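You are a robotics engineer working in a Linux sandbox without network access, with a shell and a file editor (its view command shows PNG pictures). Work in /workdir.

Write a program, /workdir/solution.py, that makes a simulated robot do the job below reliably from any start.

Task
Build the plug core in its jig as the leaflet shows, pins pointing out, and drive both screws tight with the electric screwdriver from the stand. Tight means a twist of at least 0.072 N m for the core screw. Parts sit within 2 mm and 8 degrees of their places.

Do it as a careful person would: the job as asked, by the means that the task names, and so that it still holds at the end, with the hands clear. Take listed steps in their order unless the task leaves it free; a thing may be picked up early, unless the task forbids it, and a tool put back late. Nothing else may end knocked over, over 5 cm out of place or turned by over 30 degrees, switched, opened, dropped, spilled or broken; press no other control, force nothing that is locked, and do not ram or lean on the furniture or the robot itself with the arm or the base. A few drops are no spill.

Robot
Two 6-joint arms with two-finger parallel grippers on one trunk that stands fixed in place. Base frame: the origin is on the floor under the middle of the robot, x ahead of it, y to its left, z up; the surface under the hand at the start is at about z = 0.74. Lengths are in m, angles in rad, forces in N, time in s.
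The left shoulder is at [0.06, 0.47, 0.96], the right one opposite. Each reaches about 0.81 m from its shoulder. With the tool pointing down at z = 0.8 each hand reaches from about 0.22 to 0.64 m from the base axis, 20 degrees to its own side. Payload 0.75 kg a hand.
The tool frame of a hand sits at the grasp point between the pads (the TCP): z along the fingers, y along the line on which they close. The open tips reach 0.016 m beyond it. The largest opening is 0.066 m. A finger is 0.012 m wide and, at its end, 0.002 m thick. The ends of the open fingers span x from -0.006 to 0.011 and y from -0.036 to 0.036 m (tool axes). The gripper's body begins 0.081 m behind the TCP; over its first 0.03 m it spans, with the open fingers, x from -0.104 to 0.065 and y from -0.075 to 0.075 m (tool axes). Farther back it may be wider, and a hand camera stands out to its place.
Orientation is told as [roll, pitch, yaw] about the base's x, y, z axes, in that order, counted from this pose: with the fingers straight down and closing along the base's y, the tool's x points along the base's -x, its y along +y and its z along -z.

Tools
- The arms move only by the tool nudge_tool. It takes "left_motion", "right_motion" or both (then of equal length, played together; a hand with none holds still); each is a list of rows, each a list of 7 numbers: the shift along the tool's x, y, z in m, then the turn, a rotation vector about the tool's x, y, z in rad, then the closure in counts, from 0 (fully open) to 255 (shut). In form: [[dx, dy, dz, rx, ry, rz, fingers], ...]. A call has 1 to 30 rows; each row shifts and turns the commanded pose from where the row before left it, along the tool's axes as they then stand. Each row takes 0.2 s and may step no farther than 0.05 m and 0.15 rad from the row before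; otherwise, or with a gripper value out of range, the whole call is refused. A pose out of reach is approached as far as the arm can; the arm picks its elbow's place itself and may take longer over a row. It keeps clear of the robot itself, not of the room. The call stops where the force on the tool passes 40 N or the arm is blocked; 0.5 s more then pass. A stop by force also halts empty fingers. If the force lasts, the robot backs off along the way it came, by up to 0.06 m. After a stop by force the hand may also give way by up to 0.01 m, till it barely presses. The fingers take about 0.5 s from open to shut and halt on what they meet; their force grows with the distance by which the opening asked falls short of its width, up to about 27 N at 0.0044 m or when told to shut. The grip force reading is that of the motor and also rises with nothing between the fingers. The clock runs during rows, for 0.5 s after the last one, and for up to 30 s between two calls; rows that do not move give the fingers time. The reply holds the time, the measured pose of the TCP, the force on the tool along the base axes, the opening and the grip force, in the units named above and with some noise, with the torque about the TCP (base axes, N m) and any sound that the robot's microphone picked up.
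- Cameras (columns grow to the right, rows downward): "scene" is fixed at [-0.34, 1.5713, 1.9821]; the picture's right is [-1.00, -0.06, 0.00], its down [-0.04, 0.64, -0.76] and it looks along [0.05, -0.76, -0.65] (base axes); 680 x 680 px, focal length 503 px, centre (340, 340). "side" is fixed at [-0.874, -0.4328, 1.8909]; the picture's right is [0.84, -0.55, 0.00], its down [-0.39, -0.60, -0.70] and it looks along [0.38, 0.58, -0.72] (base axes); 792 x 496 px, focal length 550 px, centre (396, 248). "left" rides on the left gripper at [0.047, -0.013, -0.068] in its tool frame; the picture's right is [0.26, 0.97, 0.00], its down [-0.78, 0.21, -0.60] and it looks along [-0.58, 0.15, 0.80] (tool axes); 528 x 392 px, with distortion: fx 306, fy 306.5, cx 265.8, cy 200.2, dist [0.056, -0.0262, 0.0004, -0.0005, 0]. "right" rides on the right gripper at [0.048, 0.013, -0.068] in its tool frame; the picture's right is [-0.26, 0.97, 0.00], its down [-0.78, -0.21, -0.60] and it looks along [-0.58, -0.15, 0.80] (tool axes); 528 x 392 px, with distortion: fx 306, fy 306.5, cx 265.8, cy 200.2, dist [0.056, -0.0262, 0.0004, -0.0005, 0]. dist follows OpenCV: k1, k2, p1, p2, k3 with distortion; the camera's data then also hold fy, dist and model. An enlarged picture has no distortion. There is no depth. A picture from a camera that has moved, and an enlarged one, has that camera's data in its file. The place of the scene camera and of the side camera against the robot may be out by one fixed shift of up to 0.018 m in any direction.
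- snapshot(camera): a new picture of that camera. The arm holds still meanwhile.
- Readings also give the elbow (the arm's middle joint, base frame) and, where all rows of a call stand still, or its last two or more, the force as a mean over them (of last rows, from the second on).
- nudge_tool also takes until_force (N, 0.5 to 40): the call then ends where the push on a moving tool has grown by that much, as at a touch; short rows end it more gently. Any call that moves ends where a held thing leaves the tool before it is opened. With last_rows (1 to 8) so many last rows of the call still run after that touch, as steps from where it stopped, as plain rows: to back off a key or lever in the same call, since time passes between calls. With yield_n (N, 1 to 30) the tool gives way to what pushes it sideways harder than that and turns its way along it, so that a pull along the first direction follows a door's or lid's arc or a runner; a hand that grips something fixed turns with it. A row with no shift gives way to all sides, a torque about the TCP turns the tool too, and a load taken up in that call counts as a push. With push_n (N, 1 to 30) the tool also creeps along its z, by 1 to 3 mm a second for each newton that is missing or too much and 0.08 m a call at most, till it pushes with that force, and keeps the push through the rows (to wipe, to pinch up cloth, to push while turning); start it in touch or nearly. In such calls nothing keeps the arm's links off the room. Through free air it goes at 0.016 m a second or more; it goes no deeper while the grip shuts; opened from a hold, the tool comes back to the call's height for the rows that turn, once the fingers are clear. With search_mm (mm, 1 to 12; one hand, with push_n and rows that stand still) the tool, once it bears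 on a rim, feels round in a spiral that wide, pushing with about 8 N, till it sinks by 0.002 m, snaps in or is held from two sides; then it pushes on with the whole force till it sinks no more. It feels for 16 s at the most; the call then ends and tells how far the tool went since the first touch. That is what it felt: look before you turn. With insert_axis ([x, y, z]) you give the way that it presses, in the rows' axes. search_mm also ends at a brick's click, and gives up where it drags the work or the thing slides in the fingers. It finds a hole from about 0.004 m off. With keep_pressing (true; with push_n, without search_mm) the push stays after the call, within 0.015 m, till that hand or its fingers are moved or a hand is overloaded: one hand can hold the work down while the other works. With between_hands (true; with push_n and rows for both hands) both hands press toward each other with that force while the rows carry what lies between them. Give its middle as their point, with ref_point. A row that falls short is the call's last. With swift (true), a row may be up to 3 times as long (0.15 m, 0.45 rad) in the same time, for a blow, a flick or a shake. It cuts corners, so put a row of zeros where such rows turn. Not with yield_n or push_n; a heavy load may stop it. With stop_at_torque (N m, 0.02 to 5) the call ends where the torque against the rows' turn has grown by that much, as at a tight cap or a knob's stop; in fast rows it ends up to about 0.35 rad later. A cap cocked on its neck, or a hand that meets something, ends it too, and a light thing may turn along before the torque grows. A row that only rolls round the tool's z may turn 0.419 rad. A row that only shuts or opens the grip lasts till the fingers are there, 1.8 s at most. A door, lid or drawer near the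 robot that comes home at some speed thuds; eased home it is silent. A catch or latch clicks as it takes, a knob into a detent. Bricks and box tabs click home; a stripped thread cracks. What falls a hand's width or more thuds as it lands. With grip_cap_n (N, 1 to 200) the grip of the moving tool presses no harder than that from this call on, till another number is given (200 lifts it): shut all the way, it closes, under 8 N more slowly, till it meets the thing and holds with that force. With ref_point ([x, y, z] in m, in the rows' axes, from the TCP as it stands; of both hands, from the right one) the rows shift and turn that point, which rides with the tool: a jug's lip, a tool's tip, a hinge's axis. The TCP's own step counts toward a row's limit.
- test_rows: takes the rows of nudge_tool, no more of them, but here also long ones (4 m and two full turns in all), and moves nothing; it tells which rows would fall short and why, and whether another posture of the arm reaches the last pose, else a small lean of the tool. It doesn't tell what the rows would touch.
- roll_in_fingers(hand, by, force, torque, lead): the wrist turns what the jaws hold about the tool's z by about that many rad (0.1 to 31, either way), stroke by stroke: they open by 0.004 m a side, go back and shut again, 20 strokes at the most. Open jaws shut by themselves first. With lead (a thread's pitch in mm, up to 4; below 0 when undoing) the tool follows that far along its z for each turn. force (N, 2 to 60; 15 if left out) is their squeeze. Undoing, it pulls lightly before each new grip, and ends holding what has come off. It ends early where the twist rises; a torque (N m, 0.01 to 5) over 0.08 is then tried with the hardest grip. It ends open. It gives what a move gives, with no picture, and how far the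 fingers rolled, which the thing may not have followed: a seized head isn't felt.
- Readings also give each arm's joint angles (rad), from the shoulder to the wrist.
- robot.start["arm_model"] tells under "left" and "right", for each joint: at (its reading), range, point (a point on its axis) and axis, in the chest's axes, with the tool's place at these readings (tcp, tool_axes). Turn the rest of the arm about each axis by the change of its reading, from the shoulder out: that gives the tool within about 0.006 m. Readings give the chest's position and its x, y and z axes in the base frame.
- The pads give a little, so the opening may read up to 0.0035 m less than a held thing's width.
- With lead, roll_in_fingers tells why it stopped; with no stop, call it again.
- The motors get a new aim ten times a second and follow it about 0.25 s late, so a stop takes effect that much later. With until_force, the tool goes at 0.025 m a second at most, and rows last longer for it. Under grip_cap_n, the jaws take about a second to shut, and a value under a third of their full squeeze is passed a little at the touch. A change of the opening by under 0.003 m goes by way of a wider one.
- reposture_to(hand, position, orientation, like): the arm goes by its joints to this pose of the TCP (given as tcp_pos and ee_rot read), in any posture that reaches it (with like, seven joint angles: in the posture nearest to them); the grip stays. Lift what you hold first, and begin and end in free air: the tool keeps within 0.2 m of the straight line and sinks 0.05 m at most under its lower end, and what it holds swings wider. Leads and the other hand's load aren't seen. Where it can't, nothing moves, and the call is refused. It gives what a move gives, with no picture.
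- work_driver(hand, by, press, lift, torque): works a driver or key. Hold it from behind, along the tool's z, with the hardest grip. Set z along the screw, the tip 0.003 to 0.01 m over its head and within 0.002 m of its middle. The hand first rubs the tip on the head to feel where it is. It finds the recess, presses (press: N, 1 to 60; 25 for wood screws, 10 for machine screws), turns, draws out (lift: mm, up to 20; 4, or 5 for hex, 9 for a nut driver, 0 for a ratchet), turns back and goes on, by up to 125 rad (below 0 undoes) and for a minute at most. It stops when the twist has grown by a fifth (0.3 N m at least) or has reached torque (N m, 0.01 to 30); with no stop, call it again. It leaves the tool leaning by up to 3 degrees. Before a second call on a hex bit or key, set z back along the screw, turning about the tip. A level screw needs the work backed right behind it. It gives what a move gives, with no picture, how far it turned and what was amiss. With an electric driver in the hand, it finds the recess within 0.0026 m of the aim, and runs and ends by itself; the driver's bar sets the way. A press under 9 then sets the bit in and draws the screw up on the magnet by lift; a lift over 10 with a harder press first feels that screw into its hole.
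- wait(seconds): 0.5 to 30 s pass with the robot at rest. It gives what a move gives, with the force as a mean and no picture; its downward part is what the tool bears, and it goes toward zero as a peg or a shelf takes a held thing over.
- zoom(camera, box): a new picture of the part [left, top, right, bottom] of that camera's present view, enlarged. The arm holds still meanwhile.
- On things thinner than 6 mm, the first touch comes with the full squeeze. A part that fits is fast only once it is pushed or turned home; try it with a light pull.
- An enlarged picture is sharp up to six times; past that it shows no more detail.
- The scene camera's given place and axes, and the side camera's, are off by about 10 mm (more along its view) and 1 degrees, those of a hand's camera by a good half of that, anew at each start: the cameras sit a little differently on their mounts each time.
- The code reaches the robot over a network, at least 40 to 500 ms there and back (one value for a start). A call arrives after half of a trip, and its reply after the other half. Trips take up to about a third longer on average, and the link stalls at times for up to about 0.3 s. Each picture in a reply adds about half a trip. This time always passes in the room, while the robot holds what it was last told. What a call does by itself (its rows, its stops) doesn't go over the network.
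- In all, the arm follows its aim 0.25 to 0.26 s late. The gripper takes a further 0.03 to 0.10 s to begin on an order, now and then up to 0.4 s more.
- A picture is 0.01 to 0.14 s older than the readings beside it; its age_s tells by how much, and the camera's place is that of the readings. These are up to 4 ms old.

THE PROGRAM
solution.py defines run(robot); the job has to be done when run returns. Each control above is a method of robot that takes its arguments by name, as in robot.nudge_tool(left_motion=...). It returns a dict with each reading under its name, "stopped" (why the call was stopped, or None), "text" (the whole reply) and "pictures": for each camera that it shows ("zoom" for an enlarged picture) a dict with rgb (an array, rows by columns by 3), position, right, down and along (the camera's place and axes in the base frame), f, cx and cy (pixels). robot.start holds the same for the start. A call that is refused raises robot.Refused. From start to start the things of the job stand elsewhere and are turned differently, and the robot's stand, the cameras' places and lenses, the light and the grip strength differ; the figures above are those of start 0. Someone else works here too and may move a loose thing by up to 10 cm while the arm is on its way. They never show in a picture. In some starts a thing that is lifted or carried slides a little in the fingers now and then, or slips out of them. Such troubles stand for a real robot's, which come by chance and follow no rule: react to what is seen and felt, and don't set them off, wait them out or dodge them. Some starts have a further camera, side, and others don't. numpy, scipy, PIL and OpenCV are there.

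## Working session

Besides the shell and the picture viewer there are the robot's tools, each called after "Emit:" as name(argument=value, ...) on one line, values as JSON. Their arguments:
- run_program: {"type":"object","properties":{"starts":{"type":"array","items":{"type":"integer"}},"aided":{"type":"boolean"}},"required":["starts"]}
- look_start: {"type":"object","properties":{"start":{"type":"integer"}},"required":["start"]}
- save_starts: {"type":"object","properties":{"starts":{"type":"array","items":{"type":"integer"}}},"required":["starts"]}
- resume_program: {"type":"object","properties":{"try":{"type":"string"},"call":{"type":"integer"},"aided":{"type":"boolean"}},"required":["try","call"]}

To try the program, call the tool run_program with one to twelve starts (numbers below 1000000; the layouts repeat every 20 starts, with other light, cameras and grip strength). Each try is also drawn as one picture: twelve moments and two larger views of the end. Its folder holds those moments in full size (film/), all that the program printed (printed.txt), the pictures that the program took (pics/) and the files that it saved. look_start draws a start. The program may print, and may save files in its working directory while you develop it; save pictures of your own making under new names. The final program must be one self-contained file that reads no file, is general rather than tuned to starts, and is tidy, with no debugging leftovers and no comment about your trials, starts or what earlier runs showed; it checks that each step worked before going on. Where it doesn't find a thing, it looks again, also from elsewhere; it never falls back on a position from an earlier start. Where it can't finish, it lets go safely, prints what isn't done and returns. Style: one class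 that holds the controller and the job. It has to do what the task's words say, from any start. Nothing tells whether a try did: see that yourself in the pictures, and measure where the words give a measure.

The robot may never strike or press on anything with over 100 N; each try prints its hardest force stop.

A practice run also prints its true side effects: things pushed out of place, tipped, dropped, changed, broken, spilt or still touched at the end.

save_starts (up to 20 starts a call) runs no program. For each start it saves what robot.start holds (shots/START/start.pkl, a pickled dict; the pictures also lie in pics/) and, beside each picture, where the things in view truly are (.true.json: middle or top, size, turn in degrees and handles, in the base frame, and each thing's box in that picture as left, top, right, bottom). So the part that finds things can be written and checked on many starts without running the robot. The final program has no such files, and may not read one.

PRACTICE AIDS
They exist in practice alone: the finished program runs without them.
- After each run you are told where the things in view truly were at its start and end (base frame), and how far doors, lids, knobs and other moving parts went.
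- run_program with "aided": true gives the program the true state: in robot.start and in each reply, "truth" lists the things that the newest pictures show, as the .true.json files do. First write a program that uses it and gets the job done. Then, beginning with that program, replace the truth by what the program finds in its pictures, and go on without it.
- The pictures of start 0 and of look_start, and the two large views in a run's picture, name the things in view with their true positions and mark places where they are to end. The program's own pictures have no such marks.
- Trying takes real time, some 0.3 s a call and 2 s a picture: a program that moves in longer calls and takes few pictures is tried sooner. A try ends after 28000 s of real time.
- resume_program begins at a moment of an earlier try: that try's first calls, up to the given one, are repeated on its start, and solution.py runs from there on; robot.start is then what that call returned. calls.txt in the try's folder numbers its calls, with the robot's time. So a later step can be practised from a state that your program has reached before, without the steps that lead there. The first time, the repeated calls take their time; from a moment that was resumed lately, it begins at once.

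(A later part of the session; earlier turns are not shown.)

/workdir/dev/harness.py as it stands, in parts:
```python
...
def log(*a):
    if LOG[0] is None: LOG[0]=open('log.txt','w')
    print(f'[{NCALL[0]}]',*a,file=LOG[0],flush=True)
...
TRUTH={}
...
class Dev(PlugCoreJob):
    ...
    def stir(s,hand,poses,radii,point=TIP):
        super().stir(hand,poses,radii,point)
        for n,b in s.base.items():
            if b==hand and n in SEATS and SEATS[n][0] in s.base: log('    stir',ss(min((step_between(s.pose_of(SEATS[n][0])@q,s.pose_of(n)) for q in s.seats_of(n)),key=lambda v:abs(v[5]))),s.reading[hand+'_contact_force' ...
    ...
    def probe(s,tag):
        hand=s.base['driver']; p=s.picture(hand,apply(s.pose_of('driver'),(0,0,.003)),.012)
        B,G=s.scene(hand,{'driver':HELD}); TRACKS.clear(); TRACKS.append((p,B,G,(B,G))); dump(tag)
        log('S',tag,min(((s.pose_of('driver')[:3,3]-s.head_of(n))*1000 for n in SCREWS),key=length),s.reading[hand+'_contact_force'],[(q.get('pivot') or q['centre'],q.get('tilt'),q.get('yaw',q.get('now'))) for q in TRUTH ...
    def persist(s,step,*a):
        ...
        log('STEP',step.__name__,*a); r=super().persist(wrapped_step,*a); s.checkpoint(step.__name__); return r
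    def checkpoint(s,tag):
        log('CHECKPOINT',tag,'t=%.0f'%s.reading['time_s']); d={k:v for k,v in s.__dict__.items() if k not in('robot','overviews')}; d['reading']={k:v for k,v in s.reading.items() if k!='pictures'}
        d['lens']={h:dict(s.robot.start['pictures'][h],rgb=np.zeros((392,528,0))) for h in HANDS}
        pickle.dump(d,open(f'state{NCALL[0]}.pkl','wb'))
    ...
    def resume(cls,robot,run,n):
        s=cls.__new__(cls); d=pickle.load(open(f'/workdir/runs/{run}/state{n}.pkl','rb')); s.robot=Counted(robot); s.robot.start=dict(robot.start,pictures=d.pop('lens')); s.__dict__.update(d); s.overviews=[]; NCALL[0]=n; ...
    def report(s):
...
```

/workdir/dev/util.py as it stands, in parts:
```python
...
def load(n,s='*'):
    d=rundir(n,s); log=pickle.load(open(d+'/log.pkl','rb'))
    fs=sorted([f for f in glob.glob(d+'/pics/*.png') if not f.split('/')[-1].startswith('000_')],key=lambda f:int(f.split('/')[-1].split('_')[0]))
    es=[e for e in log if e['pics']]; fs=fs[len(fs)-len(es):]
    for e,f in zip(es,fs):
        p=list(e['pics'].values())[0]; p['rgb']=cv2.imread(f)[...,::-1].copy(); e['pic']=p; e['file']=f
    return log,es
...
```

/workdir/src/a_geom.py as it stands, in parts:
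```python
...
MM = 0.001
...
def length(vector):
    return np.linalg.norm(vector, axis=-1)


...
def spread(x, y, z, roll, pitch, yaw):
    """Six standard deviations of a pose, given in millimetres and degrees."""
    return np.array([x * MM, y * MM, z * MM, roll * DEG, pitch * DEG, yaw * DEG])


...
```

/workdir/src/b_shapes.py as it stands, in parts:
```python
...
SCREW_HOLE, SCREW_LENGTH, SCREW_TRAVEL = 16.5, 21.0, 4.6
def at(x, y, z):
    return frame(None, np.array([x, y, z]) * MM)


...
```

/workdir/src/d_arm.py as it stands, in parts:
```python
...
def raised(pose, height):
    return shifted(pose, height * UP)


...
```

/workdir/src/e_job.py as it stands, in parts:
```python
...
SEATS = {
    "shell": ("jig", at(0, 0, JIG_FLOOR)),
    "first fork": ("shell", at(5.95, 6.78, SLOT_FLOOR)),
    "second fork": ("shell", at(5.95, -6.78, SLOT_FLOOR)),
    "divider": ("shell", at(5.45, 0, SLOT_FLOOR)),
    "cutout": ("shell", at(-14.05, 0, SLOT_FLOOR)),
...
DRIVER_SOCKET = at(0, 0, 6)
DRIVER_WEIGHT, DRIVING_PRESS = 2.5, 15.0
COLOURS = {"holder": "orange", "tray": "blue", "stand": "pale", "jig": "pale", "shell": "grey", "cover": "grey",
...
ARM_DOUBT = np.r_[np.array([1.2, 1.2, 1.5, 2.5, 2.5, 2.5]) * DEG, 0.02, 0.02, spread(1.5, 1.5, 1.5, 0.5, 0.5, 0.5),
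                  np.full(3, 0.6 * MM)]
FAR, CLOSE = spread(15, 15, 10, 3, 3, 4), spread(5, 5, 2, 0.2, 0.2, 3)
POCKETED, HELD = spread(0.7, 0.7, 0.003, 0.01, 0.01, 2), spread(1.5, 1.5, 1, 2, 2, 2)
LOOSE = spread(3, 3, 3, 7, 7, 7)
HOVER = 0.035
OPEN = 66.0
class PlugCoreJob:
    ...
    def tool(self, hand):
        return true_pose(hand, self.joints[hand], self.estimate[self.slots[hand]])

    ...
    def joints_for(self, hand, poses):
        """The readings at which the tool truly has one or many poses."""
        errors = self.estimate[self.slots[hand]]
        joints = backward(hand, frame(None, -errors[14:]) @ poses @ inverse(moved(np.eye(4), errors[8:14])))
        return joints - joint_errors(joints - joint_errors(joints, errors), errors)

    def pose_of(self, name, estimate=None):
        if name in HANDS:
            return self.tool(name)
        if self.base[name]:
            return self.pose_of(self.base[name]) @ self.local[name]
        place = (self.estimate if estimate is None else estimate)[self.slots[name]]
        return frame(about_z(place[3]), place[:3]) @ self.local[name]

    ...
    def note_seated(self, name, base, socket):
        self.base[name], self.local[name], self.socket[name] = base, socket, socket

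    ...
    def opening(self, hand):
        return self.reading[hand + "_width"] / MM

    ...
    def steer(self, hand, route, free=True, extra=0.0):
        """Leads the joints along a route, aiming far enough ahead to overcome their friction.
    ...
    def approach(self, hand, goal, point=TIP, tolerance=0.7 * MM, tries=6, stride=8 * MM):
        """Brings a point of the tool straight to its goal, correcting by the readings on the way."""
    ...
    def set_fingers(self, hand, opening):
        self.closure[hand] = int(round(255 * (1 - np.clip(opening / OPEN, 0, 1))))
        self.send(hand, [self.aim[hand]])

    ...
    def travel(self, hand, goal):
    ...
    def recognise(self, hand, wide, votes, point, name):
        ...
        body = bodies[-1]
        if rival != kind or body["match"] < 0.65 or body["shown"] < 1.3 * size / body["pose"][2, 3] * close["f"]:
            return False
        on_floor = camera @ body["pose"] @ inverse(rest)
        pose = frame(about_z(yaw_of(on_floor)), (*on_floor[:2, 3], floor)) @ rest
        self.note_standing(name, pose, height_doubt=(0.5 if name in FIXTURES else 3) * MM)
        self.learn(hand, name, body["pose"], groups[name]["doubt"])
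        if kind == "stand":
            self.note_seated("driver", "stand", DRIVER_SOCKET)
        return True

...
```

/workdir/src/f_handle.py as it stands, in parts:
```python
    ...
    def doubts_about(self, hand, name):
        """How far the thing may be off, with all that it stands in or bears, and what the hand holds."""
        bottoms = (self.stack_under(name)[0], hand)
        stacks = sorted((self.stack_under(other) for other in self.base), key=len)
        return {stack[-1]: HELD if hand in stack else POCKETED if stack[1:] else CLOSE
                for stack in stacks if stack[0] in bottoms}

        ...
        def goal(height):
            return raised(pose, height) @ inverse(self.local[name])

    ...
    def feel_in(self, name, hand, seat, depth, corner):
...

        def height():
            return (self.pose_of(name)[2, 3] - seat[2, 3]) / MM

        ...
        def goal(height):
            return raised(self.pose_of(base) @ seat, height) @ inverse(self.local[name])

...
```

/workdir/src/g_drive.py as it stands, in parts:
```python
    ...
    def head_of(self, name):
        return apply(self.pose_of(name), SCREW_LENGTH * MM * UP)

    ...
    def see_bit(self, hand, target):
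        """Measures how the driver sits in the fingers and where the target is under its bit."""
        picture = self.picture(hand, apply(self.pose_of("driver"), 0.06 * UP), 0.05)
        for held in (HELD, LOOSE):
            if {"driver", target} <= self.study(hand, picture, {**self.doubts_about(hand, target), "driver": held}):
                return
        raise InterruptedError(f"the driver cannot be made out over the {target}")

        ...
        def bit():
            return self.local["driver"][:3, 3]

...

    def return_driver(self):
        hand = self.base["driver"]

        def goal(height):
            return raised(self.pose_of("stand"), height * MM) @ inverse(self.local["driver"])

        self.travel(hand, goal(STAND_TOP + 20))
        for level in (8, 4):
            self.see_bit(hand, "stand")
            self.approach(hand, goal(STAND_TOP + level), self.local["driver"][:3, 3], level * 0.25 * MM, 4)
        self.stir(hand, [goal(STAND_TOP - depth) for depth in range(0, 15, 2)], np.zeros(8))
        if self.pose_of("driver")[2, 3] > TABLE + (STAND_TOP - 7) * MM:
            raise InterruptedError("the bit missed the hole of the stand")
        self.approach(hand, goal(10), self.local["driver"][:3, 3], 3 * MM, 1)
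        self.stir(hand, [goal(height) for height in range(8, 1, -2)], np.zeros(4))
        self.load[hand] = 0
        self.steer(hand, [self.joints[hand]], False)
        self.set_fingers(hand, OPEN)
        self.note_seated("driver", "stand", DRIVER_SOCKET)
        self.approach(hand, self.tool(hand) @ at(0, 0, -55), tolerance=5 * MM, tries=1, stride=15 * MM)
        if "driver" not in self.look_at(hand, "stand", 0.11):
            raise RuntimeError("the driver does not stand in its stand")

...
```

```bash
cd /workdir && cat runs/025_start3/log.txt | grep -v approach | cut -c1-250
```

```text
[422] STEP drive first screw
[422] PLAN driver 0.1 right (16.0 0.0 136.4 | 180.0 -70.0 180.0) 42 28 0.5s
[426]  travel r [0.09 0.67 1.77 1.41 1.24 0.74] (-4.1 1.4 -4.2 | -0.9 0.9 -0.8)
[427]   study r stand 0.90/720 (-2.3 0.8 -1.2 | 0.3 0.2 0.2) driver 0.93/666 (-0.2 -0.5 -0.0 | 0.0 -0.0 -1.2)
[432]   study r stand 0.95/670 (-0.8 0.2 -2.0 | 0.4 0.3 0.0) driver 0.99/936 (-0.2 -0.5 -0.0 | 0.0 0.0 -0.4)
[435]   pinch driver 42 41.4
[446]  travel r [0.71 0.78 1.35 1.55 0.92 1.11] (0.5 -1.5 -9.7 | -0.9 0.5 -0.2)
[447]   study r jig 0.72/682 (-2.1 -0.2 -0.7 | 0.1 0.1 0.3) driver 0.97/776 (-0.8 -0.5 -0.8 | 0.3 1.2 0.4) shell 0.88/165 (1.3 -0.2 -0.0 | 0.0 -0.0 -1.7) cover 0.88/447 (-1.4 -0.4 -0.0 | 0.0 -0.0 3.1) first screw 1.00/95 (0.4 0.3 -0.0 | -0.0 0.0 -0.0
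[451]   study r jig 0.73/735 (-0.6 -0.0 -1.7 | 0.1 -0.0 0.4) driver 0.95/776 (-0.0 -0.0 -0.1 | 0.0 -0.1 0.3) shell 0.90/242 (0.3 -1.0 -0.0 | 0.0 -0.0 3.3) cover 0.91/543 (-0.8 0.4 -0.0 | 0.0 -0.0 -1.3) carrier 0.91/105 (-0.6 -1.1 0.0 | 0.0 -0.0 -1.1)
[458] S in [-0.43 -1.36 -3.48] [0.1, 0.1, 0.2] [([0.386, 0.04, 0.774], 0, -54.0), ([0.353, 0.04, 0.774], 0, 11.0), ([0.386, 0.038, 0.784], None, -46.2)]
[461] S driven [  1.04   1.43 -11.33] [0.0, 1.9, 8.8] [([0.387, 0.039, 0.769], 0, 76.0), ([0.354, 0.04, 0.774], 0, 10.0), ([0.387, 0.04, 0.777], None, -2612.7)]
[463] S eased [  1.06   0.64 -11.85] [2.7, 2.1, -1.9] [([0.387, 0.039, 0.769], 0, 76.0), ([0.354, 0.04, 0.774], 0, 10.0), ([0.386, 0.039, 0.777], None, -2905.4)]
[465] S up [  0.8    0.05 -11.53] [2.3, 3.3, -2.7] [([0.387, 0.039, 0.77], 0, 76.0), ([0.354, 0.04, 0.774], 0, 10.0), ([0.386, 0.039, 0.777], None, -2905.4)]
[467] S up [  0.43  -1.65 -10.89] [1.7, 1.8, -4.0] [([0.387, 0.039, 0.77], 1, 76.0), ([0.353, 0.04, 0.774], 1, 10.0), ([0.386, 0.039, 0.778], None, -2905.4)]
[469] S up [  0.39  -1.55 -10.38] [1.8, 3.6, -5.8] [([0.387, 0.039, 0.77], 1, 76.0), ([0.353, 0.04, 0.774], 1, 9.0), ([0.386, 0.039, 0.778], None, -2905.4)]
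[471] S up [ 0.45 -2.37 -8.79] [0.5, 2.2, -5.5] [([0.386, 0.039, 0.771], 3, 76.0), ([0.353, 0.039, 0.776], 3, 9.0), ([0.386, 0.038, 0.78], None, -2905.4)]
[473] CHECKPOINT drive t=652
[473] STEP drive second screw
[474]  travel r [0.75 0.72 1.47 1.58 0.87 1.08] (-3.5 2.7 -1.2 | -0.1 -0.3 -0.0)
[475]   study r jig 0.79/742 (-2.0 -0.1 -1.1 | 0.2 0.1 0.1) driver 0.98/750 (-0.0 0.1 1.1 | -0.2 0.5 -0.6) shell 0.80/273 (0.9 0.9 -0.0 | 0.0 -0.0 0.5) cover 0.94/514 (-1.1 -1.3 -0.0 | 0.0 -0.0 -2.0) carrier 0.91/90 (0.5 -1.0 -0.0 | 0.0 0.0 -0.8) fir
[479]   study r jig 0.78/752 (-0.2 0.1 -1.5 | 0.1 0.1 0.0) driver 0.93/786 (0.0 -0.0 0.1 | 0.0 -0.1 -0.0) shell 0.84/238 (0.8 1.0 -0.0 | 0.0 -0.0 0.9) cover 0.94/583 (-1.2 -1.2 -0.0 | 0.0 -0.0 -2.2) carrier 0.72/80 (0.8 0.6 -0.0 | -0.0 0.0 0.5) first
[487] S in [ 0.24 -0.79 -4.3 ] [-0.1, 0.7, -1.5] [([0.387, 0.04, 0.769], 0, 77.0), ([0.354, 0.04, 0.774], 0, 10.0), ([0.354, 0.039, 0.783], None, -2905.4)]
[490] S driven [  0.52   0.78 -11.41] [-2.1, -1.8, 16.5] [([0.387, 0.04, 0.769], 0, 77.0), ([0.354, 0.04, 0.769], 0, 102.0), ([0.354, 0.04, 0.777], None, -5586.4)]
[492] S eased [  0.08   0.43 -11.23] [0.2, -0.5, -1.4] [([0.387, 0.04, 0.769], 0, 78.0), ([0.354, 0.039, 0.769], 0, 102.0), ([0.353, 0.039, 0.777], None, -5852.9)]
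[494] S up [ -0.51  -0.13 -10.61] [0.0, 1.0, -4.1] [([0.386, 0.039, 0.77], 2, 78.0), ([0.353, 0.039, 0.77], 2, 102.0), ([0.353, 0.039, 0.777], None, -5852.9)]
[496] S up [ -0.45  -0.41 -10.19] [0.5, 2.1, -5.0] [([0.386, 0.039, 0.771], 2, 78.0), ([0.353, 0.039, 0.77], 2, 102.0), ([0.353, 0.039, 0.778], None, -5852.9)]
[498] S up [ 1.3  -1.44 -8.13] [0.1, 1.0, -5.1] [([0.387, 0.04, 0.769], 0, 78.0), ([0.354, 0.04, 0.769], 0, 102.0), ([0.355, 0.038, 0.78], None, -5852.9)]
[500] S up [ 3.75 -4.38 -6.7 ] [0.0, 1.2, -5.3] [([0.387, 0.04, 0.769], 0, 78.0), ([0.354, 0.04, 0.769], 0, 102.0), ([0.357, 0.035, 0.781], None, -5852.9)]
[502] CHECKPOINT drive t=681
[502] STEP return_driver
[503]  travel r [0.22 0.51 1.72 1.4  1.14 0.99] (-3.5 1.6 -0.8 | 0.3 0.5 -0.0)
[504]   study r stand 1.00/555 (-1.0 -0.3 -2.2 | 0.0 0.0 0.1) driver 0.97/833 (0.1 0.0 0.8 | -0.1 0.1 0.0)
[508]   study r stand 1.00/550 (-1.4 -0.3 -1.7 | 0.0 0.0 0.1) driver 0.96/824 (0.0 0.0 0.1 | -0.0 0.0 -0.0)
[527]   study r stand 0.91/700 (0.0 -0.3 -1.1 | -0.4 -0.0 0.2) driver 0.93/685 (-0.5 0.8 -0.0 | -0.0 -0.0 10.9)
[527] CHECKPOINT return_driver t=707
```

```bash
cd /workdir && cat > dev/ed.py <<'E'
def sub(f,a,b):
    f='/workdir/'+f; s=open(f).read(); assert s.count(a)==1,(f,s.count(a),a); open(f,'w').write(s.replace(a,b,1))
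def span(f,a,b,new):
    f='/workdir/'+f; s=open(f).read(); assert s.count(a)==1,(f,s.count(a),a); i=s.index(a); k=s.index(b,i+1) if b else len(s); open(f,'w').write(s[:i]+new+s[k:])
A,B,C,D,E,F,G,H='src/a_geom.py src/b_shapes.py src/c_vision.py src/d_arm.py src/e_job.py src/f_handle.py src/g_drive.py dev/harness.py'.split()
E
cd dev && python - <<'E'
from ed import *
sub(E,'np.full(3, 0.6 * MM)','np.full(3, 1.0 * MM)')
span(G,'        def height():\n            return (self.pose_of("driver")','    def return_driver','''        def offset():
            return (self.pose_of("driver")[:3, 3] - self.head_of(name)) / MM

        def press(force, level, rows):
            self.load[hand] = DRIVER_WEIGHT - force
            self.steer(hand, [self.joints_for(hand, goal(level))] * rows, False)
            return self.reading[hand + "_contact_force"][2] + DRIVER_WEIGHT

        def check_bit():
            self.see_bit(hand, name)
            self.probe("check")
            if length(offset()[:2]) > 2.3:
                raise InterruptedError(f"the bit is not in the head of the {name}")

        self.travel(hand, goal(20))
        for level in (5, 2):
            self.see_bit(hand, name)
            self.approach(hand, goal(level), bit(), level * 0.35 * MM)
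        self.load[hand] = 0
        self.stir(hand, [goal(-3)] * 8, [MM] * 7 + [0], bit())
        check_bit()
        start = offset()[2]
        level = start - SCREW_TRAVEL - 5
        press(DRIVING_PRESS / 3, start - 3, 1)
        felt = press(DRIVING_PRESS - 3, level, 14)
        felt = press(DRIVING_PRESS - 3 + np.clip(DRIVING_PRESS - felt, 0, 8), level, 5)
        sunk = start - offset()[2]
        log("FELT", felt, sunk)
        press(0, offset()[2] - 1, 1)
        check_bit()
        self.steer(hand, [self.joints_for(hand, raised(self.tool(hand), 25 * MM))], False)
        self.probe("up")
        if sunk < SCREW_TRAVEL - 1.5 or felt < DRIVING_PRESS - 4:
            raise InterruptedError(f"the {name} has not gone down")
        self.note_seated(name, "cover", SEATS[name][1] @ at(0, 0, -SCREW_TRAVEL))

''')
sub(E,'2.5, 15.0','2.5, 17.0')
sub(G,'''        self.stir(hand, [goal(height) for height in range(8, 1, -2)], np.zeros(4))
        self.load[hand] = 0
        self.steer(hand, [self.joints[hand]], False)
        self.set_fingers(hand, OPEN)
''','''        self.probe("10")
        self.approach(hand, goal(5.5), tolerance=1 * MM, tries=3, stride=2.5 * MM)
        self.probe("5.5")
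        self.load[hand] = 0
        self.set_fingers(hand, self.opening(hand) + 3)
        self.probe("ajar")
        self.set_fingers(hand, OPEN)
        self.probe("open")
''')
sub(H,"endswith(('screw','shaft'))","endswith(('screw','shaft','driver'))")
E
cd .. && ./mk t8
```

```text
(no output)
```

Emit:
resume_program(try="015_start3", call=422, aided=true)

```text
start 3: the program ran to its end; ended at 760 s after 145 calls; force stops 0; side effects: none; picture: runs/026_start3/film.png
truly, at the start (base frame, m): core shell middle [0.394, 0.273, 0.75], turned -95.0 degrees; core cover middle [0.379, 0.154, 0.752], turned -170.0 degrees; thermal cutout middle [0.465, 0.01, 0.748], turned 13.0 degrees; prong carrier middle [0.304, -0.173, 0.752], turned -83.0 degrees; electric cross screwdriver middle [0.439, -0.18, 0.899], turned -90.0 degrees; shell tray middle [0.39, 0.227, 0.747], turned -95.0 degrees; core leaflet middle [0.635, -0.005, 0.873], turned -89.0 degrees; core parts holder middle [0.328, -0.183, 0.745], turned -83.0 degrees
truly, at the end (base frame, m): core shell middle [0.37, 0.035, 0.758], turned -89.0 degrees; core cover middle [0.37, 0.036, 0.768], turned -89.0 degrees; prong carrier middle [0.371, 0.004, 0.764], turned -89.0 degrees; core screw middle [0.353, 0.04, 0.769], turned 94.0 degrees; rocker switch middle [0.275, 0.565, 0.765], turned -90.0 degrees; cord inlet middle [0.275, 0.508, 0.755], turned -90.0 degrees; safety shutter middle [0.34, 0.507, 0.75], turned -90.0 degrees; safety shutter middle [0.34, 0.565, 0.75], turned -90.0 degrees; surge module middle [0.275, 0.623, 0.754], turned -90.0 degrees; strip parts tray middle [0.345, 0.565, 0.747], turned -90.0 degrees; safety shutter middle [0.34, 0.623, 0.75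], turned -90.0 degrees; socket face middle [0.409, 0.507, 0.75], turned -90.0 degrees; socket face middle [0.409, 0.565, 0.75], turned -90.0 degrees; socket face middle [0.409, 0.623, 0.75], turned -90.0 degrees; electric cross screwdriver middle [0.441, -0.178, 0.899], turned -90.0 degrees; housing tray middle [0.44, -0.75, 0.747], turned -90.0 degrees
truly, parts that move: way bar (green end pushed in: it drives in; red: o slides from -5 (shut) to 5 (open) mm: 5 at the start, 5 to 5 on the way, 5 at the end; electric cross screwdriver shaft turns from 0 (shut) to 360 (open) degrees: 0 at the start, -9225.2 to 0.1 on the way, -9225.2 at the end
Trying again: the bit is not in the head of the first screw
Trying again: the driver cannot be made out over the first screw
Trying again: the bit is not in the head of the second screw
```

```bash
cd /workdir && cat runs/026_start3/log.txt | grep -v -E 'approach|study|travel' | cut -c1-250; tail -3 runs/026_start3/log.txt
```

```text
[422] STEP drive first screw
[422] PLAN driver 0.1 right (16.0 0.0 136.4 | 180.0 -70.0 180.0) 42 28 0.5s
[435]   pinch driver 42 41.7
[456] S check [-0.09  0.83 -4.79] [0.8, 0.4, 1.4] [([0.387, 0.04, 0.774], 0, -12.0), ([0.354, 0.04, 0.774], 0, 10.0), ([0.386, 0.041, 0.935], 1, -80.0), ([0.387, 0.04, 0.782], None, 0.1)]
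[459] FELT 10.2 5.785448701132289
[462] S check [-0.46  2.39 -9.37] [-1.9, -1.3, 0.2] [([0.387, 0.039, 0.769], 0, 67.0), ([0.354, 0.04, 0.774], 0, 9.0), ([0.388, 0.039, 0.931], 0, -81.0), ([0.387, 0.04, 0.778], None, -3158.6)]
[462] MISHAP the bit is not in the head of the first screw
[462] CHECKPOINT mishap t=644
[480] MISHAP the driver cannot be made out over the first screw
[480] CHECKPOINT mishap t=663
[493] S check [ 0.6  -1.36 -7.28] [1.1, -0.2, 2.0] [([0.387, 0.04, 0.769], 0, 67.0), ([0.354, 0.04, 0.774], 0, 9.0), ([0.389, 0.038, 0.933], 1, -80.0), ([0.388, 0.036, 0.78], None, -3158.6)]
[496] FELT 19.6 4.936210553918129
[499] S check [-0.36  1.89 -9.9 ] [0.9, 3.2, -2.0] [([0.387, 0.039, 0.769], 0, 66.0), ([0.354, 0.04, 0.774], 0, 9.0), ([0.387, 0.04, 0.93], 0, -80.0), ([0.387, 0.039, 0.777], None, -5888.9)]
[501] S up [-2.39 -1.54  6.83] [1.3, 0.4, -4.7] [([0.386, 0.04, 0.769], 0, 68.0), ([0.353, 0.04, 0.774], 0, 11.0), ([0.387, 0.037, 0.947], 1, -80.0), ([0.385, 0.037, 0.794], None, -5888.9)]
[501] CHECKPOINT drive t=688
[501] STEP drive second screw
[510] S check [ 0.62 -2.36 -3.5 ] [-2.0, -2.4, 1.9] [([0.386, 0.04, 0.769], 0, 68.0), ([0.353, 0.04, 0.774], 0, 11.0), ([0.354, 0.039, 0.937], 1, -80.0), ([0.354, 0.037, 0.784], None, -5888.9)]
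[510] MISHAP the bit is not in the head of the second screw
[510] CHECKPOINT mishap t=697
[529] S check [-0.25 -0.04 -4.33] [-0.8, 1.1, -1.6] [([0.387, 0.04, 0.769], 0, 68.0), ([0.354, 0.04, 0.774], 0, 11.0), ([0.353, 0.041, 0.935], 1, -80.0), ([0.354, 0.039, 0.782], None, -5888.9)]
[532] FELT 19.4 6.639611729608141
[535] S check [-0.76  1.69 -8.91] [0.4, 2.1, -1.8] [([0.387, 0.04, 0.769], 0, 68.0), ([0.354, 0.039, 0.769], 0, 94.0), ([0.354, 0.04, 0.931], 0, -79.0), ([0.353, 0.039, 0.778], None, -9225.2)]
[537] S up [-2.54 -0.94 10.99] [-0.1, 1.3, -4.6] [([0.386, 0.04, 0.769], 0, 68.0), ([0.353, 0.04, 0.769], 0, 94.0), ([0.353, 0.038, 0.951], 1, -79.0), ([0.352, 0.037, 0.798], None, -9225.2)]
[537] CHECKPOINT drive t=727
[537] STEP return_driver
[552] S 10 [  50.74 -219.64  -32.58] [-1.1, 0.4, -3.0] [([0.386, 0.04, 0.769], 0, 68.0), ([0.353, 0.04, 0.769], 0, 94.0), ([0.44, -0.179, 0.902], 1, -90.0), ([0.44, -0.181, 0.749], None, -9225.1)]
[557] S 5.5 [  50.96 -219.94  -35.58] [0.2, 2.5, -4.5] [([0.386, 0.04, 0.769], 0, 68.0), ([0.353, 0.04, 0.769], 0, 94.0), ([0.44, -0.179, 0.899], 1, -90.0), ([0.44, -0.181, 0.746], None, -9225.2)]
[559] S ajar [  53.92 -222.91  -34.9 ] [0.5, -0.1, -0.3] [([0.386, 0.04, 0.769], 0, 68.0), ([0.353, 0.04, 0.769], 0, 94.0), ([0.441, -0.178, 0.899], 1, -90.0)]
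[561] S open [  53.4  -222.96  -34.57] [0.3, 0.1, -1.2] [([0.386, 0.04, 0.769], 0, 68.0), ([0.353, 0.04, 0.769], 0, 94.0), ([0.441, -0.178, 0.899], 1, -90.0)]
[566] CHECKPOINT return_driver t=754
[565]   approach 4 (-1.5 3.5 0.6 | 0.1 0.2 0.3)
[566]   study r stand 0.90/725 (0.2 -0.2 -0.8 | -0.3 0.1 0.1) driver 0.95/731 (-1.8 0.7 -0.0 | -0.0 -0.0 0.2)
[566] CHECKPOINT return_driver t=754
```

```bash
cd /workdir/dev && python - <<'E'
from ed import *
span(G,'        def press(force','    def return_driver','''        def press(force, level, rows):
            self.load[hand] = DRIVER_WEIGHT - force
            self.steer(hand, [self.joints_for(hand, goal(level))] * rows, False)

        def felt():
            return self.reading.get(hand + "_mean force", self.reading[hand + "_contact_force"])[2] + DRIVER_WEIGHT

        def check_bit():
            self.see_bit(hand, "cover")
            self.probe("check")
            if length(offset()[:2]) > 3:
                raise InterruptedError(f"the bit is not in the head of the {name}")

        self.travel(hand, goal(20))
        for level in (5, 2):
            self.see_bit(hand, "cover")
            self.approach(hand, goal(level), bit(), level * 0.35 * MM)
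        self.load[hand] = 0
        self.stir(hand, [goal(-3)] * 8, [MM] * 7 + [0], bit())
        check_bit()
        start = offset()[2]
        press(DRIVING_PRESS / 3, start - 3, 1)
        self.note_seated(name, "cover", SEATS[name][1] @ at(0, 0, -SCREW_TRAVEL))
        press(DRIVING_PRESS - 3, start - 5, 15)
        press(DRIVING_PRESS - 3 + np.clip(DRIVING_PRESS - felt(), 0, 8), start - 5, 6)
        firm = felt() > DRIVING_PRESS - 4
        log("FELT", felt())
        press(0, offset()[2] - 1, 1)
        check_bit()
        self.steer(hand, [self.joints_for(hand, raised(self.tool(hand), 30 * MM))], False)
        self.see_bit(hand, "cover")
        self.probe("up")
        if not firm or self.local[name][2, 3] - self.socket[name][2, 3] > SCREW_TRAVEL * MM * 0.6:
            raise InterruptedError(f"the {name} has not come tight")

''')
span(G,'        self.probe("10")','        self.note_seated("driver"','''        self.approach(hand, goal(5.5), tolerance=1 * MM, tries=3, stride=2.5 * MM)
        self.load[hand] = 0
        for opening in (self.opening(hand) + 3, OPEN):
            self.set_fingers(hand, opening)
''')
sub(F,'''        return {stack[-1]: HELD if hand in stack else POCKETED if stack[1:] else CLOSE
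                for stack in stacks if stack[0] in bottoms}''','''        return {stack[-1]: HELD if hand in stack else THREADED if "cover" in stack[:-1] else POCKETED if stack[1:]
                else CLOSE for stack in stacks if stack[0] in bottoms}''')
sub(E,'LOOSE = spread(3, 3, 3, 7, 7, 7)','THREADED, LOOSE = spread(0.25, 0.25, 3, 0.01, 0.01, 0.01), spread(3, 3, 3, 7, 7, 7)')
sub(H,"    def checkpoint(s,tag):\n","    def checkpoint(s,tag):\n        if tag in('fit','mishap','failed'): log('TRUTH',[(q['name'][-7:],*[round(v*1000) for v in q['centre']],q.get('yaw'),q.get('tilt')) for q in TRUTH.get('all',[]) if abs(q['centre'][1])<.46 and not q['name'].endswith(('leaflet','shaft',': o'))])\n")
E
cd .. && ./mk full
```

```text
(no output)
```

Emit:
run_program(starts=[20,21,22,24,25,26], aided=true)

```text
start 20: the program ran to its end; ended at 383 s after 234 calls; force stops 0; side effects: none; picture: runs/027_start20/film.png
truly, at the start (base frame, m): core shell middle [0.313, 0.408, 0.75], turned -3.0 degrees; core cover middle [0.378, 0.303, 0.752], turned 104.0 degrees; contact fork middle [0.328, 0.112, 0.752], turned -96.0 degrees; contact fork middle [0.323, 0.061, 0.752], turned -96.0 degrees; divider middle [0.318, 0.007, 0.752], turned -96.0 degrees; thermal cutout middle [0.321, 0.194, 0.748], turned -8.0 degrees; prong carrier middle [0.281, 0.078, 0.752], turned -96.0 degrees; core screw middle [0.276, 0.033, 0.755], turned -96.0 degrees; core screw middle [0.273, 0.001, 0.755], turned -96.0 degrees; electric cross screwdriver middle [0.489, -0.08, 0.899], turned -90.0 degrees; core parts holder middle [0.301, 0.063, 0.745], turned -96.0 degrees; way bar (green end pushed in: it drives in; red: o middle [0.484, -0.08, 0.848],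 slid to 0.005 (shut -0.005, open 0.005); electric cross screwdriver shaft middle [0.49, -0.08, 0.795], turned to 0.0 degrees (shut 0.0, open 360.0); shell tray middle [0.345, 0.354, 0.747], turned -74.0 degrees; cord inlet middle [0.325, 0.608, 0.755], turned -90.0 degrees; safety shutter middle [0.39, 0.607, 0.75], turned -90.0 degrees
truly, at the end (base frame, m): core shell middle [0.42, 0.135, 0.758], turned -90.0 degrees; core cover middle [0.378, 0.303, 0.752], turned 104.0 degrees; prong carrier middle [0.28, 0.079, 0.752], turned -95.0 degrees; cord inlet middle [0.325, 0.608, 0.755], turned -90.0 degrees; rocker switch middle [0.325, 0.665, 0.765], turned -90.0 degrees; safety shutter middle [0.39, 0.607, 0.75], turned -90.0 degrees; safety shutter middle [0.39, 0.665, 0.75], turned -90.0 degrees; socket face middle [0.459, 0.607, 0.75], turned -90.0 degrees; strip parts tray middle [0.395, 0.665, 0.747], turned -90.0 degrees; surge module middle [0.325, 0.723, 0.754], turned -90.0 degrees; shell tray middle [0.345, 0.354, 0.747], turned -74.0 degrees; socket face middle [0.459, 0.665, 0.75], turned -90.0 degrees; electric cross screwdriver middle [0.489, -0.08, 0.899], turned -90.0 degrees; safety shutter middle [0.39, 0.723, 0.75], turned -90.0 degrees; socket face middle [0.459, 0.723, 0.75], turned -90.0 degrees; housing tray middle [0.49, -0.65, 0.747], turned -90.0 degrees
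truly, parts that move: way bar (green end pushed in: it drives in; red: o slides from -5 (shut) to 5 (open) mm: 5 at the start, 5 to 5 on the way, 5 at the end; electric cross screwdriver shaft turns from 0 (shut) to 360 (open) degrees: 0 at the start, 0 to 0 on the way, 0 at the end
Trying again: stopped in row 4 (left hand): the held thing left the tool; the commanded pose is now the measured one
Trying again: stopped in row 12 (left hand): the held thing left the tool; the commanded pose is now the measured one
 fit
    self.find(name, self.last_seen.get(name, self.middle_of("stand")))
    ~~~~~~~~~^^^^^^^^^^^^^^^^^^^^^^^^^^^^^^^^^^^^^^^^^^^^^^^^^^^^^^^^^
  File "solution.py", line 1265, in find
    raise RuntimeError(f"the {name} is nowhere to be seen")
RuntimeError: the second fork is nowhere to be seen

start 21: the program ran to its end; ended at 478 s after 177 calls; force stops 0; side effects: hc shell on the floor; picture: runs/027_start21/film.png
truly, at the start (base frame, m): core shell middle [0.449, 0.352, 0.75], turned -117.0 degrees; core cover middle [0.398, 0.282, 0.752], turned -112.0 degrees; contact fork middle [0.392, 0.044, 0.752], turned -84.0 degrees; contact fork middle [0.397, -0.008, 0.752], turned -84.0 degrees; divider middle [0.403, -0.062, 0.752], turned -84.0 degrees; thermal cutout middle [0.576, 0.27, 0.748], turned -86.0 degrees; prong carrier middle [0.352, 0.001, 0.752], turned -84.0 degrees; core screw middle [0.357, -0.044, 0.755], turned -84.0 degrees; core screw middle [0.36, -0.076, 0.755], turned -84.0 degrees; core parts holder middle [0.375, -0.01, 0.745], turned -84.0 degrees; electric cross screwdriver middle [0.589, -0.08, 0.899], turned -90.0 degrees; way bar (green end pushed in: it drives in; red: o middle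 [0.584, -0.08, 0.848], slid to 0.005 (shut -0.005, open 0.005); shell tray middle [0.416, 0.326, 0.747], turned -112.0 degrees; electric cross screwdriver shaft middle [0.59, -0.08, 0.795], turned to 0.0 degrees (shut 0.0, open 360.0); core leaflet middle [0.72, 0.229, 0.873], turned -89.0 degrees
truly, at the end (base frame, m): core shell middle [0.336, 0.033, 0.006], turned 55.0 degrees; core cover middle [0.398, 0.282, 0.752], turned -112.0 degrees; contact fork middle [0.392, 0.044, 0.752], turned -84.0 degrees; contact fork middle [0.397, -0.008, 0.752], turned -84.0 degrees; divider middle [0.403, -0.062, 0.752], turned -84.0 degrees; thermal cutout middle [0.576, 0.27, 0.748], turned -86.0 degrees; prong carrier middle [0.352, 0.001, 0.752], turned -84.0 degrees; electric cross screwdriver middle [0.589, -0.08, 0.899], turned -90.0 degrees; cord inlet middle [0.425, 0.608, 0.755], turned -90.0 degrees; housing tray middle [0.59, -0.65, 0.747], turned -90.0 degrees; rocker switch middle [0.425, 0.665, 0.765], turned -90.0 degrees; safety shutter middle [0.49, 0.607, 0.75], turned -90.0 degrees; surge module middle [0.425, 0.723, 0.754], turned -90.0 degrees; safety shutter middle [0.49, 0.665, 0.75], turned -90.0 degrees; shell tray middle [0.416, 0.326, 0.747], turned -112.0 degrees; strip parts tray middle [0.495, 0.665, 0.747], turned -90.0 degrees
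truly, parts that move: way bar (green end pushed in: it drives in; red: o slides from -5 (shut) to 5 (open) mm: 5 at the start, 5 to 5 on the way, 5 at the end; electric cross screwdriver shaft turns from 0 (shut) to 360 (open) degrees: 0 at the start, 0 to 0 on the way, 0 at the end
Trying again: the shell is not where it was
90, in fit
    self.find(name, self.last_seen.get(name, self.middle_of("stand")))
    ~~~~~~~~~^^^^^^^^^^^^^^^^^^^^^^^^^^^^^^^^^^^^^^^^^^^^^^^^^^^^^^^^^
  File "solution.py", line 1265, in find
    raise RuntimeError(f"the {name} is nowhere to be seen")
RuntimeError: the shell is nowhere to be seen

start 22: the program ran to its end; ended at 332 s after 260 calls; force stops 7, the hardest at 48 N; side effects: hc divider is still touched; picture: runs/027_start22/film.png
truly, at the start (base frame, m): core shell middle [0.426, 0.254, 0.75], turned -149.0 degrees; core cover middle [0.46, 0.173, 0.752], turned -59.0 degrees; contact fork middle [0.4, -0.082, 0.752], turned -87.0 degrees; contact fork middle [0.403, -0.134, 0.752], turned -87.0 degrees; divider middle [0.407, -0.188, 0.752], turned -87.0 degrees; thermal cutout middle [0.468, -0.263, 0.748], turned 56.0 degrees; prong carrier middle [0.359, -0.124, 0.752], turned -87.0 degrees; core screw middle [0.362, -0.169, 0.755], turned -87.0 degrees; core screw middle [0.363, -0.201, 0.755], turned -87.0 degrees; electric cross screwdriver middle [0.589, -0.23, 0.899], turned -90.0 degrees; core parts holder middle [0.382, -0.135, 0.745], turned -87.0 degrees; shell tray middle [0.435, 0.214, 0.747], turned -59.0 degrees; way bar (green end pushed in: it drives in; red: o middle [0.584, -0.23, 0.848], slid to 0.005 (shut -0.005, open 0.005); electric cross screwdriver shaft middle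 [0.59, -0.23, 0.795], turned to 0.0 degrees (shut 0.0, open 360.0)
truly, at the end (base frame, m): core shell middle [0.52, -0.015, 0.758], turned -91.0 degrees; core cover middle [0.46, 0.173, 0.752], turned -59.0 degrees; contact fork middle [0.526, -0.016, 0.764], turned -91.0 degrees; contact fork middle [0.514, -0.018, 0.766], turned -90.0 degrees; divider middle [0.301, 0.001, 0.788], turned -1.0 degrees; thermal cutout middle [0.468, -0.263, 0.748], turned 56.0 degrees; prong carrier middle [0.358, -0.121, 0.752], turned -86.0 degrees; core parts holder middle [0.381, -0.133, 0.745], turned -86.0 degrees; shell tray middle [0.435, 0.215, 0.747], turned -59.0 degrees; rocker switch middle [0.425, 0.515, 0.765], turned -90.0 degrees; surge module middle [0.425, 0.573, 0.754], turned -90.0 degrees; cord inlet middle [0.425, 0.457, 0.755], turned -90.0 degrees; safety shutter middle [0.49, 0.515, 0.75], turned -90.0 degrees; way bar (green end pushed in: it drives in; red: o middle [0.584, -0.23, 0.848], slid to 0.005 (shut -0.005, open 0.005); safety shutter middle [0.49, 0.573, 0.75], turned -90.0 degrees; safety shutter middle [0.49, 0.457, 0.75], turned -90.0 degrees
truly, parts that move: way bar (green end pushed in: it drives in; red: o slides from -5 (shut) to 5 (open) mm: 5 at the start, 5 to 5 on the way, 5 at the end; electric cross screwdriver shaft turns from 0 (shut) to 360 (open) degrees: 0 at the start, 0 to 0 on the way, 0 at the end
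Trying again: the fingers missed the divider
Trying again: stopped in row 1 (right hand): the force on the tool passed its limit at 45 N (the readings are from after the stop); the commanded pose is now the measured one
Trying again: stopped in row 1 (right hand): the force on the tool passed its limit at 42 N (the readings are from after the stop); the commanded pose is now the measured one
Trying again: stopped in row 1 (right hand): the force on the tool passed its limit at 48 N (the readings are from after the stop); the commanded pose is now the measured one
Trying again: stopped in row 1 (right hand): the force on the tool passed its limit at 44 N (the readings are from after the stop); the commanded pose is now the measured one
Trying again: stopped in row 1 (right hand): the force on the tool passed its limit at 45 N (the readings are from after the stop); the commanded pose is now the measured one
Trying again: stopped in row 1 (right hand): the force on the tool passed its limit at 48 N (the readings are from after the stop); the commanded pose is now the measured one
Trying again: stopped in row 1 (right hand): the force on the tool passed its limit at 44 N (the readings are from after the stop); the commanded pose is now the measured one
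.__name__,*a); r=super().persist(wrapped_step,*a); s.checkpoint(step.__name__); return r
                                    ~~~~~~~~~~~~~~~^^^^^^^^^^^^^^^^^
  File "solution.py", line 1647, in persist
    raise RuntimeError("too many mishaps in one step")
RuntimeError: too many mishaps in one step

start 24: the program ran to its end; ended at 655 s after 441 calls; force stops 0; side effects: none; picture: runs/027_start24/film.png
truly, at the start (base frame, m): core shell middle [0.292, 0.093, 0.75], turned -93.0 degrees; core cover middle [0.286, -0.002, 0.752], turned -93.0 degrees; contact fork middle [0.393, -0.173, 0.752], turned -81.0 degrees; divider middle [0.41, -0.278, 0.752], turned -81.0 degrees; prong carrier middle [0.356, -0.219, 0.752], turned -81.0 degrees; electric cross screwdriver middle [0.489, -0.28, 0.899], turned -90.0 degrees; shell tray middle [0.289, 0.046, 0.747], turned -93.0 degrees; way bar (green end pushed in: it drives in; red: o middle [0.484, -0.28, 0.848], slid to 0.005 (shut -0.005, open 0.005); electric cross screwdriver shaft middle [0.49, -0.28, 0.795], turned to 0.0 degrees (shut 0.0, open 360.0); core parts holder middle [0.38, -0.228, 0.745], turned -81.0 degrees; core leaflet middle [0.65, 0.12, 0.873], turned -106.0 degrees; cord inlet middle [0.325, 0.407, 0.755], turned -90.0 degrees; safety shutter middle [0.39, 0.407, 0.75], turned -90.0 degrees
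truly, at the end (base frame, m): core shell middle [0.42, -0.065, 0.758], turned -90.0 degrees; core cover middle [0.42, -0.064, 0.768], turned -89.0 degrees; contact fork middle [0.428, -0.067, 0.764], turned -90.0 degrees; core screw middle [0.363, -0.267, 0.754], turned -77.0 degrees; core screw middle [0.368, -0.295, 0.755], turned -80.0 degrees; cord inlet middle [0.325, 0.407, 0.755], turned -90.0 degrees; rocker switch middle [0.325, 0.465, 0.765], turned -90.0 degrees; safety shutter middle [0.39, 0.407, 0.75], turned -90.0 degrees; surge module middle [0.325, 0.523, 0.754], turned -90.0 degrees; safety shutter middle [0.39, 0.465, 0.75], turned -90.0 degrees; strip parts tray middle [0.395, 0.465, 0.747], turned -90.0 degrees; safety shutter middle [0.39, 0.523, 0.75], turned -90.0 degrees; socket face middle [0.459, 0.407, 0.75], turned -90.0 degrees; socket face middle [0.459, 0.465, 0.75], turned -90.0 degrees; socket face middle [0.459, 0.523, 0.75], turned -90.0 degrees; electric cross screwdriver middle [0.489, -0.28, 0.899], turned -90.0 degrees
truly, parts that move: way bar (green end pushed in: it drives in; red: o slides from -5 (shut) to 5 (open) mm: 5 at the start, 5 to 5 on the way, 5 at the end; electric cross screwdriver shaft turns from 0 (shut) to 360 (open) degrees: 0 at the start, 0 to 0 on the way, 0 at the end
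Trying again: the fingers missed the first screw
Trying again: the first screw is not where it was
Trying again: the first screw is not where it was
Trying again: the first screw is not where it was
Trying again: the first screw is not where it was
Trying again: the first screw is not where it was
 fit
    self.find(name, self.last_seen.get(name, self.middle_of("stand")))
    ~~~~~~~~~^^^^^^^^^^^^^^^^^^^^^^^^^^^^^^^^^^^^^^^^^^^^^^^^^^^^^^^^^
  File "solution.py", line 1265, in find
    raise RuntimeError(f"the {name} is nowhere to be seen")
RuntimeError: the first screw is nowhere to be seen

start 25: the program ran to its end; ended at 216 s after 155 calls; force stops 4, the hardest at 53 N; side effects: hc tray is still touched; picture: runs/027_start25/film.png
truly, at the start (base frame, m): core shell middle [0.429, 0.208, 0.75], turned 178.0 degrees; core cover middle [0.388, 0.094, 0.752], turned -105.0 degrees; contact fork middle [0.42, -0.252, 0.752], turned -78.0 degrees; divider middle [0.431, -0.305, 0.752], turned -78.0 degrees; thermal cutout middle [0.504, -0.364, 0.748], turned -55.0 degrees; prong carrier middle [0.374, -0.249, 0.752], turned -78.0 degrees; electric cross screwdriver middle [0.539, -0.28, 0.899], turned -90.0 degrees; way bar (green end pushed in: it drives in; red: o middle [0.534, -0.28, 0.848], slid to 0.005 (shut -0.005, open 0.005); shell tray middle [0.401, 0.14, 0.747], turned -105.0 degrees; electric cross screwdriver shaft middle [0.54, -0.28, 0.795], turned to 0.0 degrees (shut 0.0, open 360.0); core parts holder middle [0.398, -0.257, 0.745], turned -78.0 degrees; core leaflet middle [0.703, 0.034, 0.873], turned -94.0 degrees; cord inlet middle [0.375, 0.408, 0.755], turned -90.0 degrees; safety shutter middle [0.44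, 0.407, 0.75], turned -90.0 degrees
truly, at the end (base frame, m): core shell middle [0.411, 0.197, 0.75], turned -118.0 degrees; core cover middle [0.409, 0.077, 0.752], turned -105.0 degrees; contact fork middle [0.42, -0.252, 0.752], turned -78.0 degrees; divider middle [0.431, -0.305, 0.752], turned -78.0 degrees; prong carrier middle [0.374, -0.249, 0.752], turned -78.0 degrees; core screw middle [0.384, -0.293, 0.755], turned -78.0 degrees; core screw middle [0.391, -0.324, 0.755], turned -78.0 degrees; shell tray middle [0.421, 0.122, 0.747], turned -102.0 degrees; safety shutter middle [0.44, 0.407, 0.75], turned -90.0 degrees; cord inlet middle [0.375, 0.408, 0.755], turned -90.0 degrees; socket face middle [0.509, 0.407, 0.75], turned -90.0 degrees; safety shutter middle [0.44, 0.465, 0.75], turned -90.0 degrees; strip parts tray middle [0.445, 0.465, 0.747], turned -90.0 degrees; rocker switch middle [0.375, 0.465, 0.765], turned -90.0 degrees; socket face middle [0.509, 0.465, 0.75], turned -90.0 degrees; safety shutter middle [0.44, 0.523, 0.75], turned -90.0 degrees
truly, parts that move: way bar (green end pushed in: it drives in; red: o slides from -5 (shut) to 5 (open) mm: 5 at the start, 5 to 5 on the way, 5 at the end; electric cross screwdriver shaft turns from 0 (shut) to 360 (open) degrees: 0 at the start, 0 to 0 on the way, 0 at the end
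Trying again: the fingers missed the shell
Trying again: stopped in row 1 (left hand): the force on the tool passed its limit at 53 N (the readings are from after the stop); the commanded pose is now the measured one
Trying again: stopped in row 1 (left hand): the force on the tool passed its limit at 45 N (the readings are from after the stop); the commanded pose is now the measured one
Trying again: stopped in row 1 (left hand): the held thing left the tool; the commanded pose is now the measured one
Trying again: the shell is not where it was
Trying again: the fingers missed the shell
Trying again: stopped in row 1 (left hand): the force on the tool passed its limit at 41 N (the readings are from after the stop); the commanded pose is now the measured one
Trying again: stopped in row 1 (left hand): the force on the tool passed its limit at 45 N (the readings are from after the stop); the commanded pose is now the measured one
.__name__,*a); r=super().persist(wrapped_step,*a); s.checkpoint(step.__name__); return r
                                    ~~~~~~~~~~~~~~~^^^^^^^^^^^^^^^^^
  File "solution.py", line 1647, in persist
    raise RuntimeError("too many mishaps in one step")
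RuntimeError: too many mishaps in one step

start 26: the program ran to its end; ended at 648 s after 394 calls; force stops 0; side effects: none; picture: runs/027_start26/film.png
truly, at the start (base frame, m): core shell middle [0.361, 0.267, 0.75], turned -80.0 degrees; core cover middle [0.377, 0.174, 0.752], turned -80.0 degrees; thermal cutout middle [0.409, -0.186, 0.748], turned 169.0 degrees; prong carrier middle [0.29, -0.185, 0.752], turned -112.0 degrees; electric cross screwdriver middle [0.489, -0.23, 0.899], turned -90.0 degrees; way bar (green end pushed in: it drives in; red: o middle [0.484, -0.23, 0.848], slid to 0.005 (shut -0.005, open 0.005); electric cross screwdriver shaft middle [0.49, -0.23, 0.795], turned to 0.0 degrees (shut 0.0, open 360.0); core parts holder middle [0.306, -0.205, 0.745], turned -112.0 degrees; shell tray middle [0.369, 0.221, 0.747], turned -80.0 degrees; core leaflet middle [0.642, -0.031, 0.873], turned -85.0 degrees
truly, at the end (base frame, m): core shell middle [0.42, -0.015, 0.758], turned -90.0 degrees; core cover middle [0.377, 0.174, 0.752], turned -80.0 degrees; contact fork middle [0.427, -0.016, 0.764], turned -90.0 degrees; contact fork middle [0.414, -0.016, 0.764], turned -90.0 degrees; divider middle [0.42, -0.016, 0.764], turned -90.0 degrees; thermal cutout middle [0.409, -0.186, 0.748], turned 169.0 degrees; prong carrier middle [0.29, -0.184, 0.752], turned -112.0 degrees; core leaflet middle [0.642, -0.031, 0.873], turned -85.0 degrees; core parts holder middle [0.306, -0.204, 0.745], turned -112.0 degrees; electric cross screwdriver middle [0.489, -0.23, 0.899], turned -90.0 degrees; shell tray middle [0.369, 0.221, 0.747], turned -80.0 degrees; rocker switch middle [0.325, 0.515, 0.765],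 turned -90.0 degrees; surge module middle [0.325, 0.573, 0.754], turned -90.0 degrees; cord inlet middle [0.325, 0.457, 0.755], turned -90.0 degrees; safety shutter middle [0.39, 0.515, 0.75], turned -90.0 degrees; safety shutter middle [0.39, 0.573, 0.75], turned -90.0 degrees
truly, parts that move: way bar (green end pushed in: it drives in; red: o slides from -5 (shut) to 5 (open) mm: 5 at the start, 5 to 5 on the way, 5 at the end; electric cross screwdriver shaft turns from 0 (shut) to 360 (open) degrees: 0 at the start, 0 to 0 on the way, 0 at the end
Trying again: stopped in row 1 (left hand): the held thing left the tool; the commanded pose is now the measured one
Trying again: the divider does not go in
h'][r[1]],ps(r[2]),'%.1fs'%(time.process_time()-t)); return r
                             ~~~~~~~~~~~~~~~~~~~~~^^^^^^^^^^^^
  File "solution.py", line 1344, in plan_stopover
    raise RuntimeError(f"no hand can bring the {name} to its place")
RuntimeError: no hand can bring the cutout to its place
```

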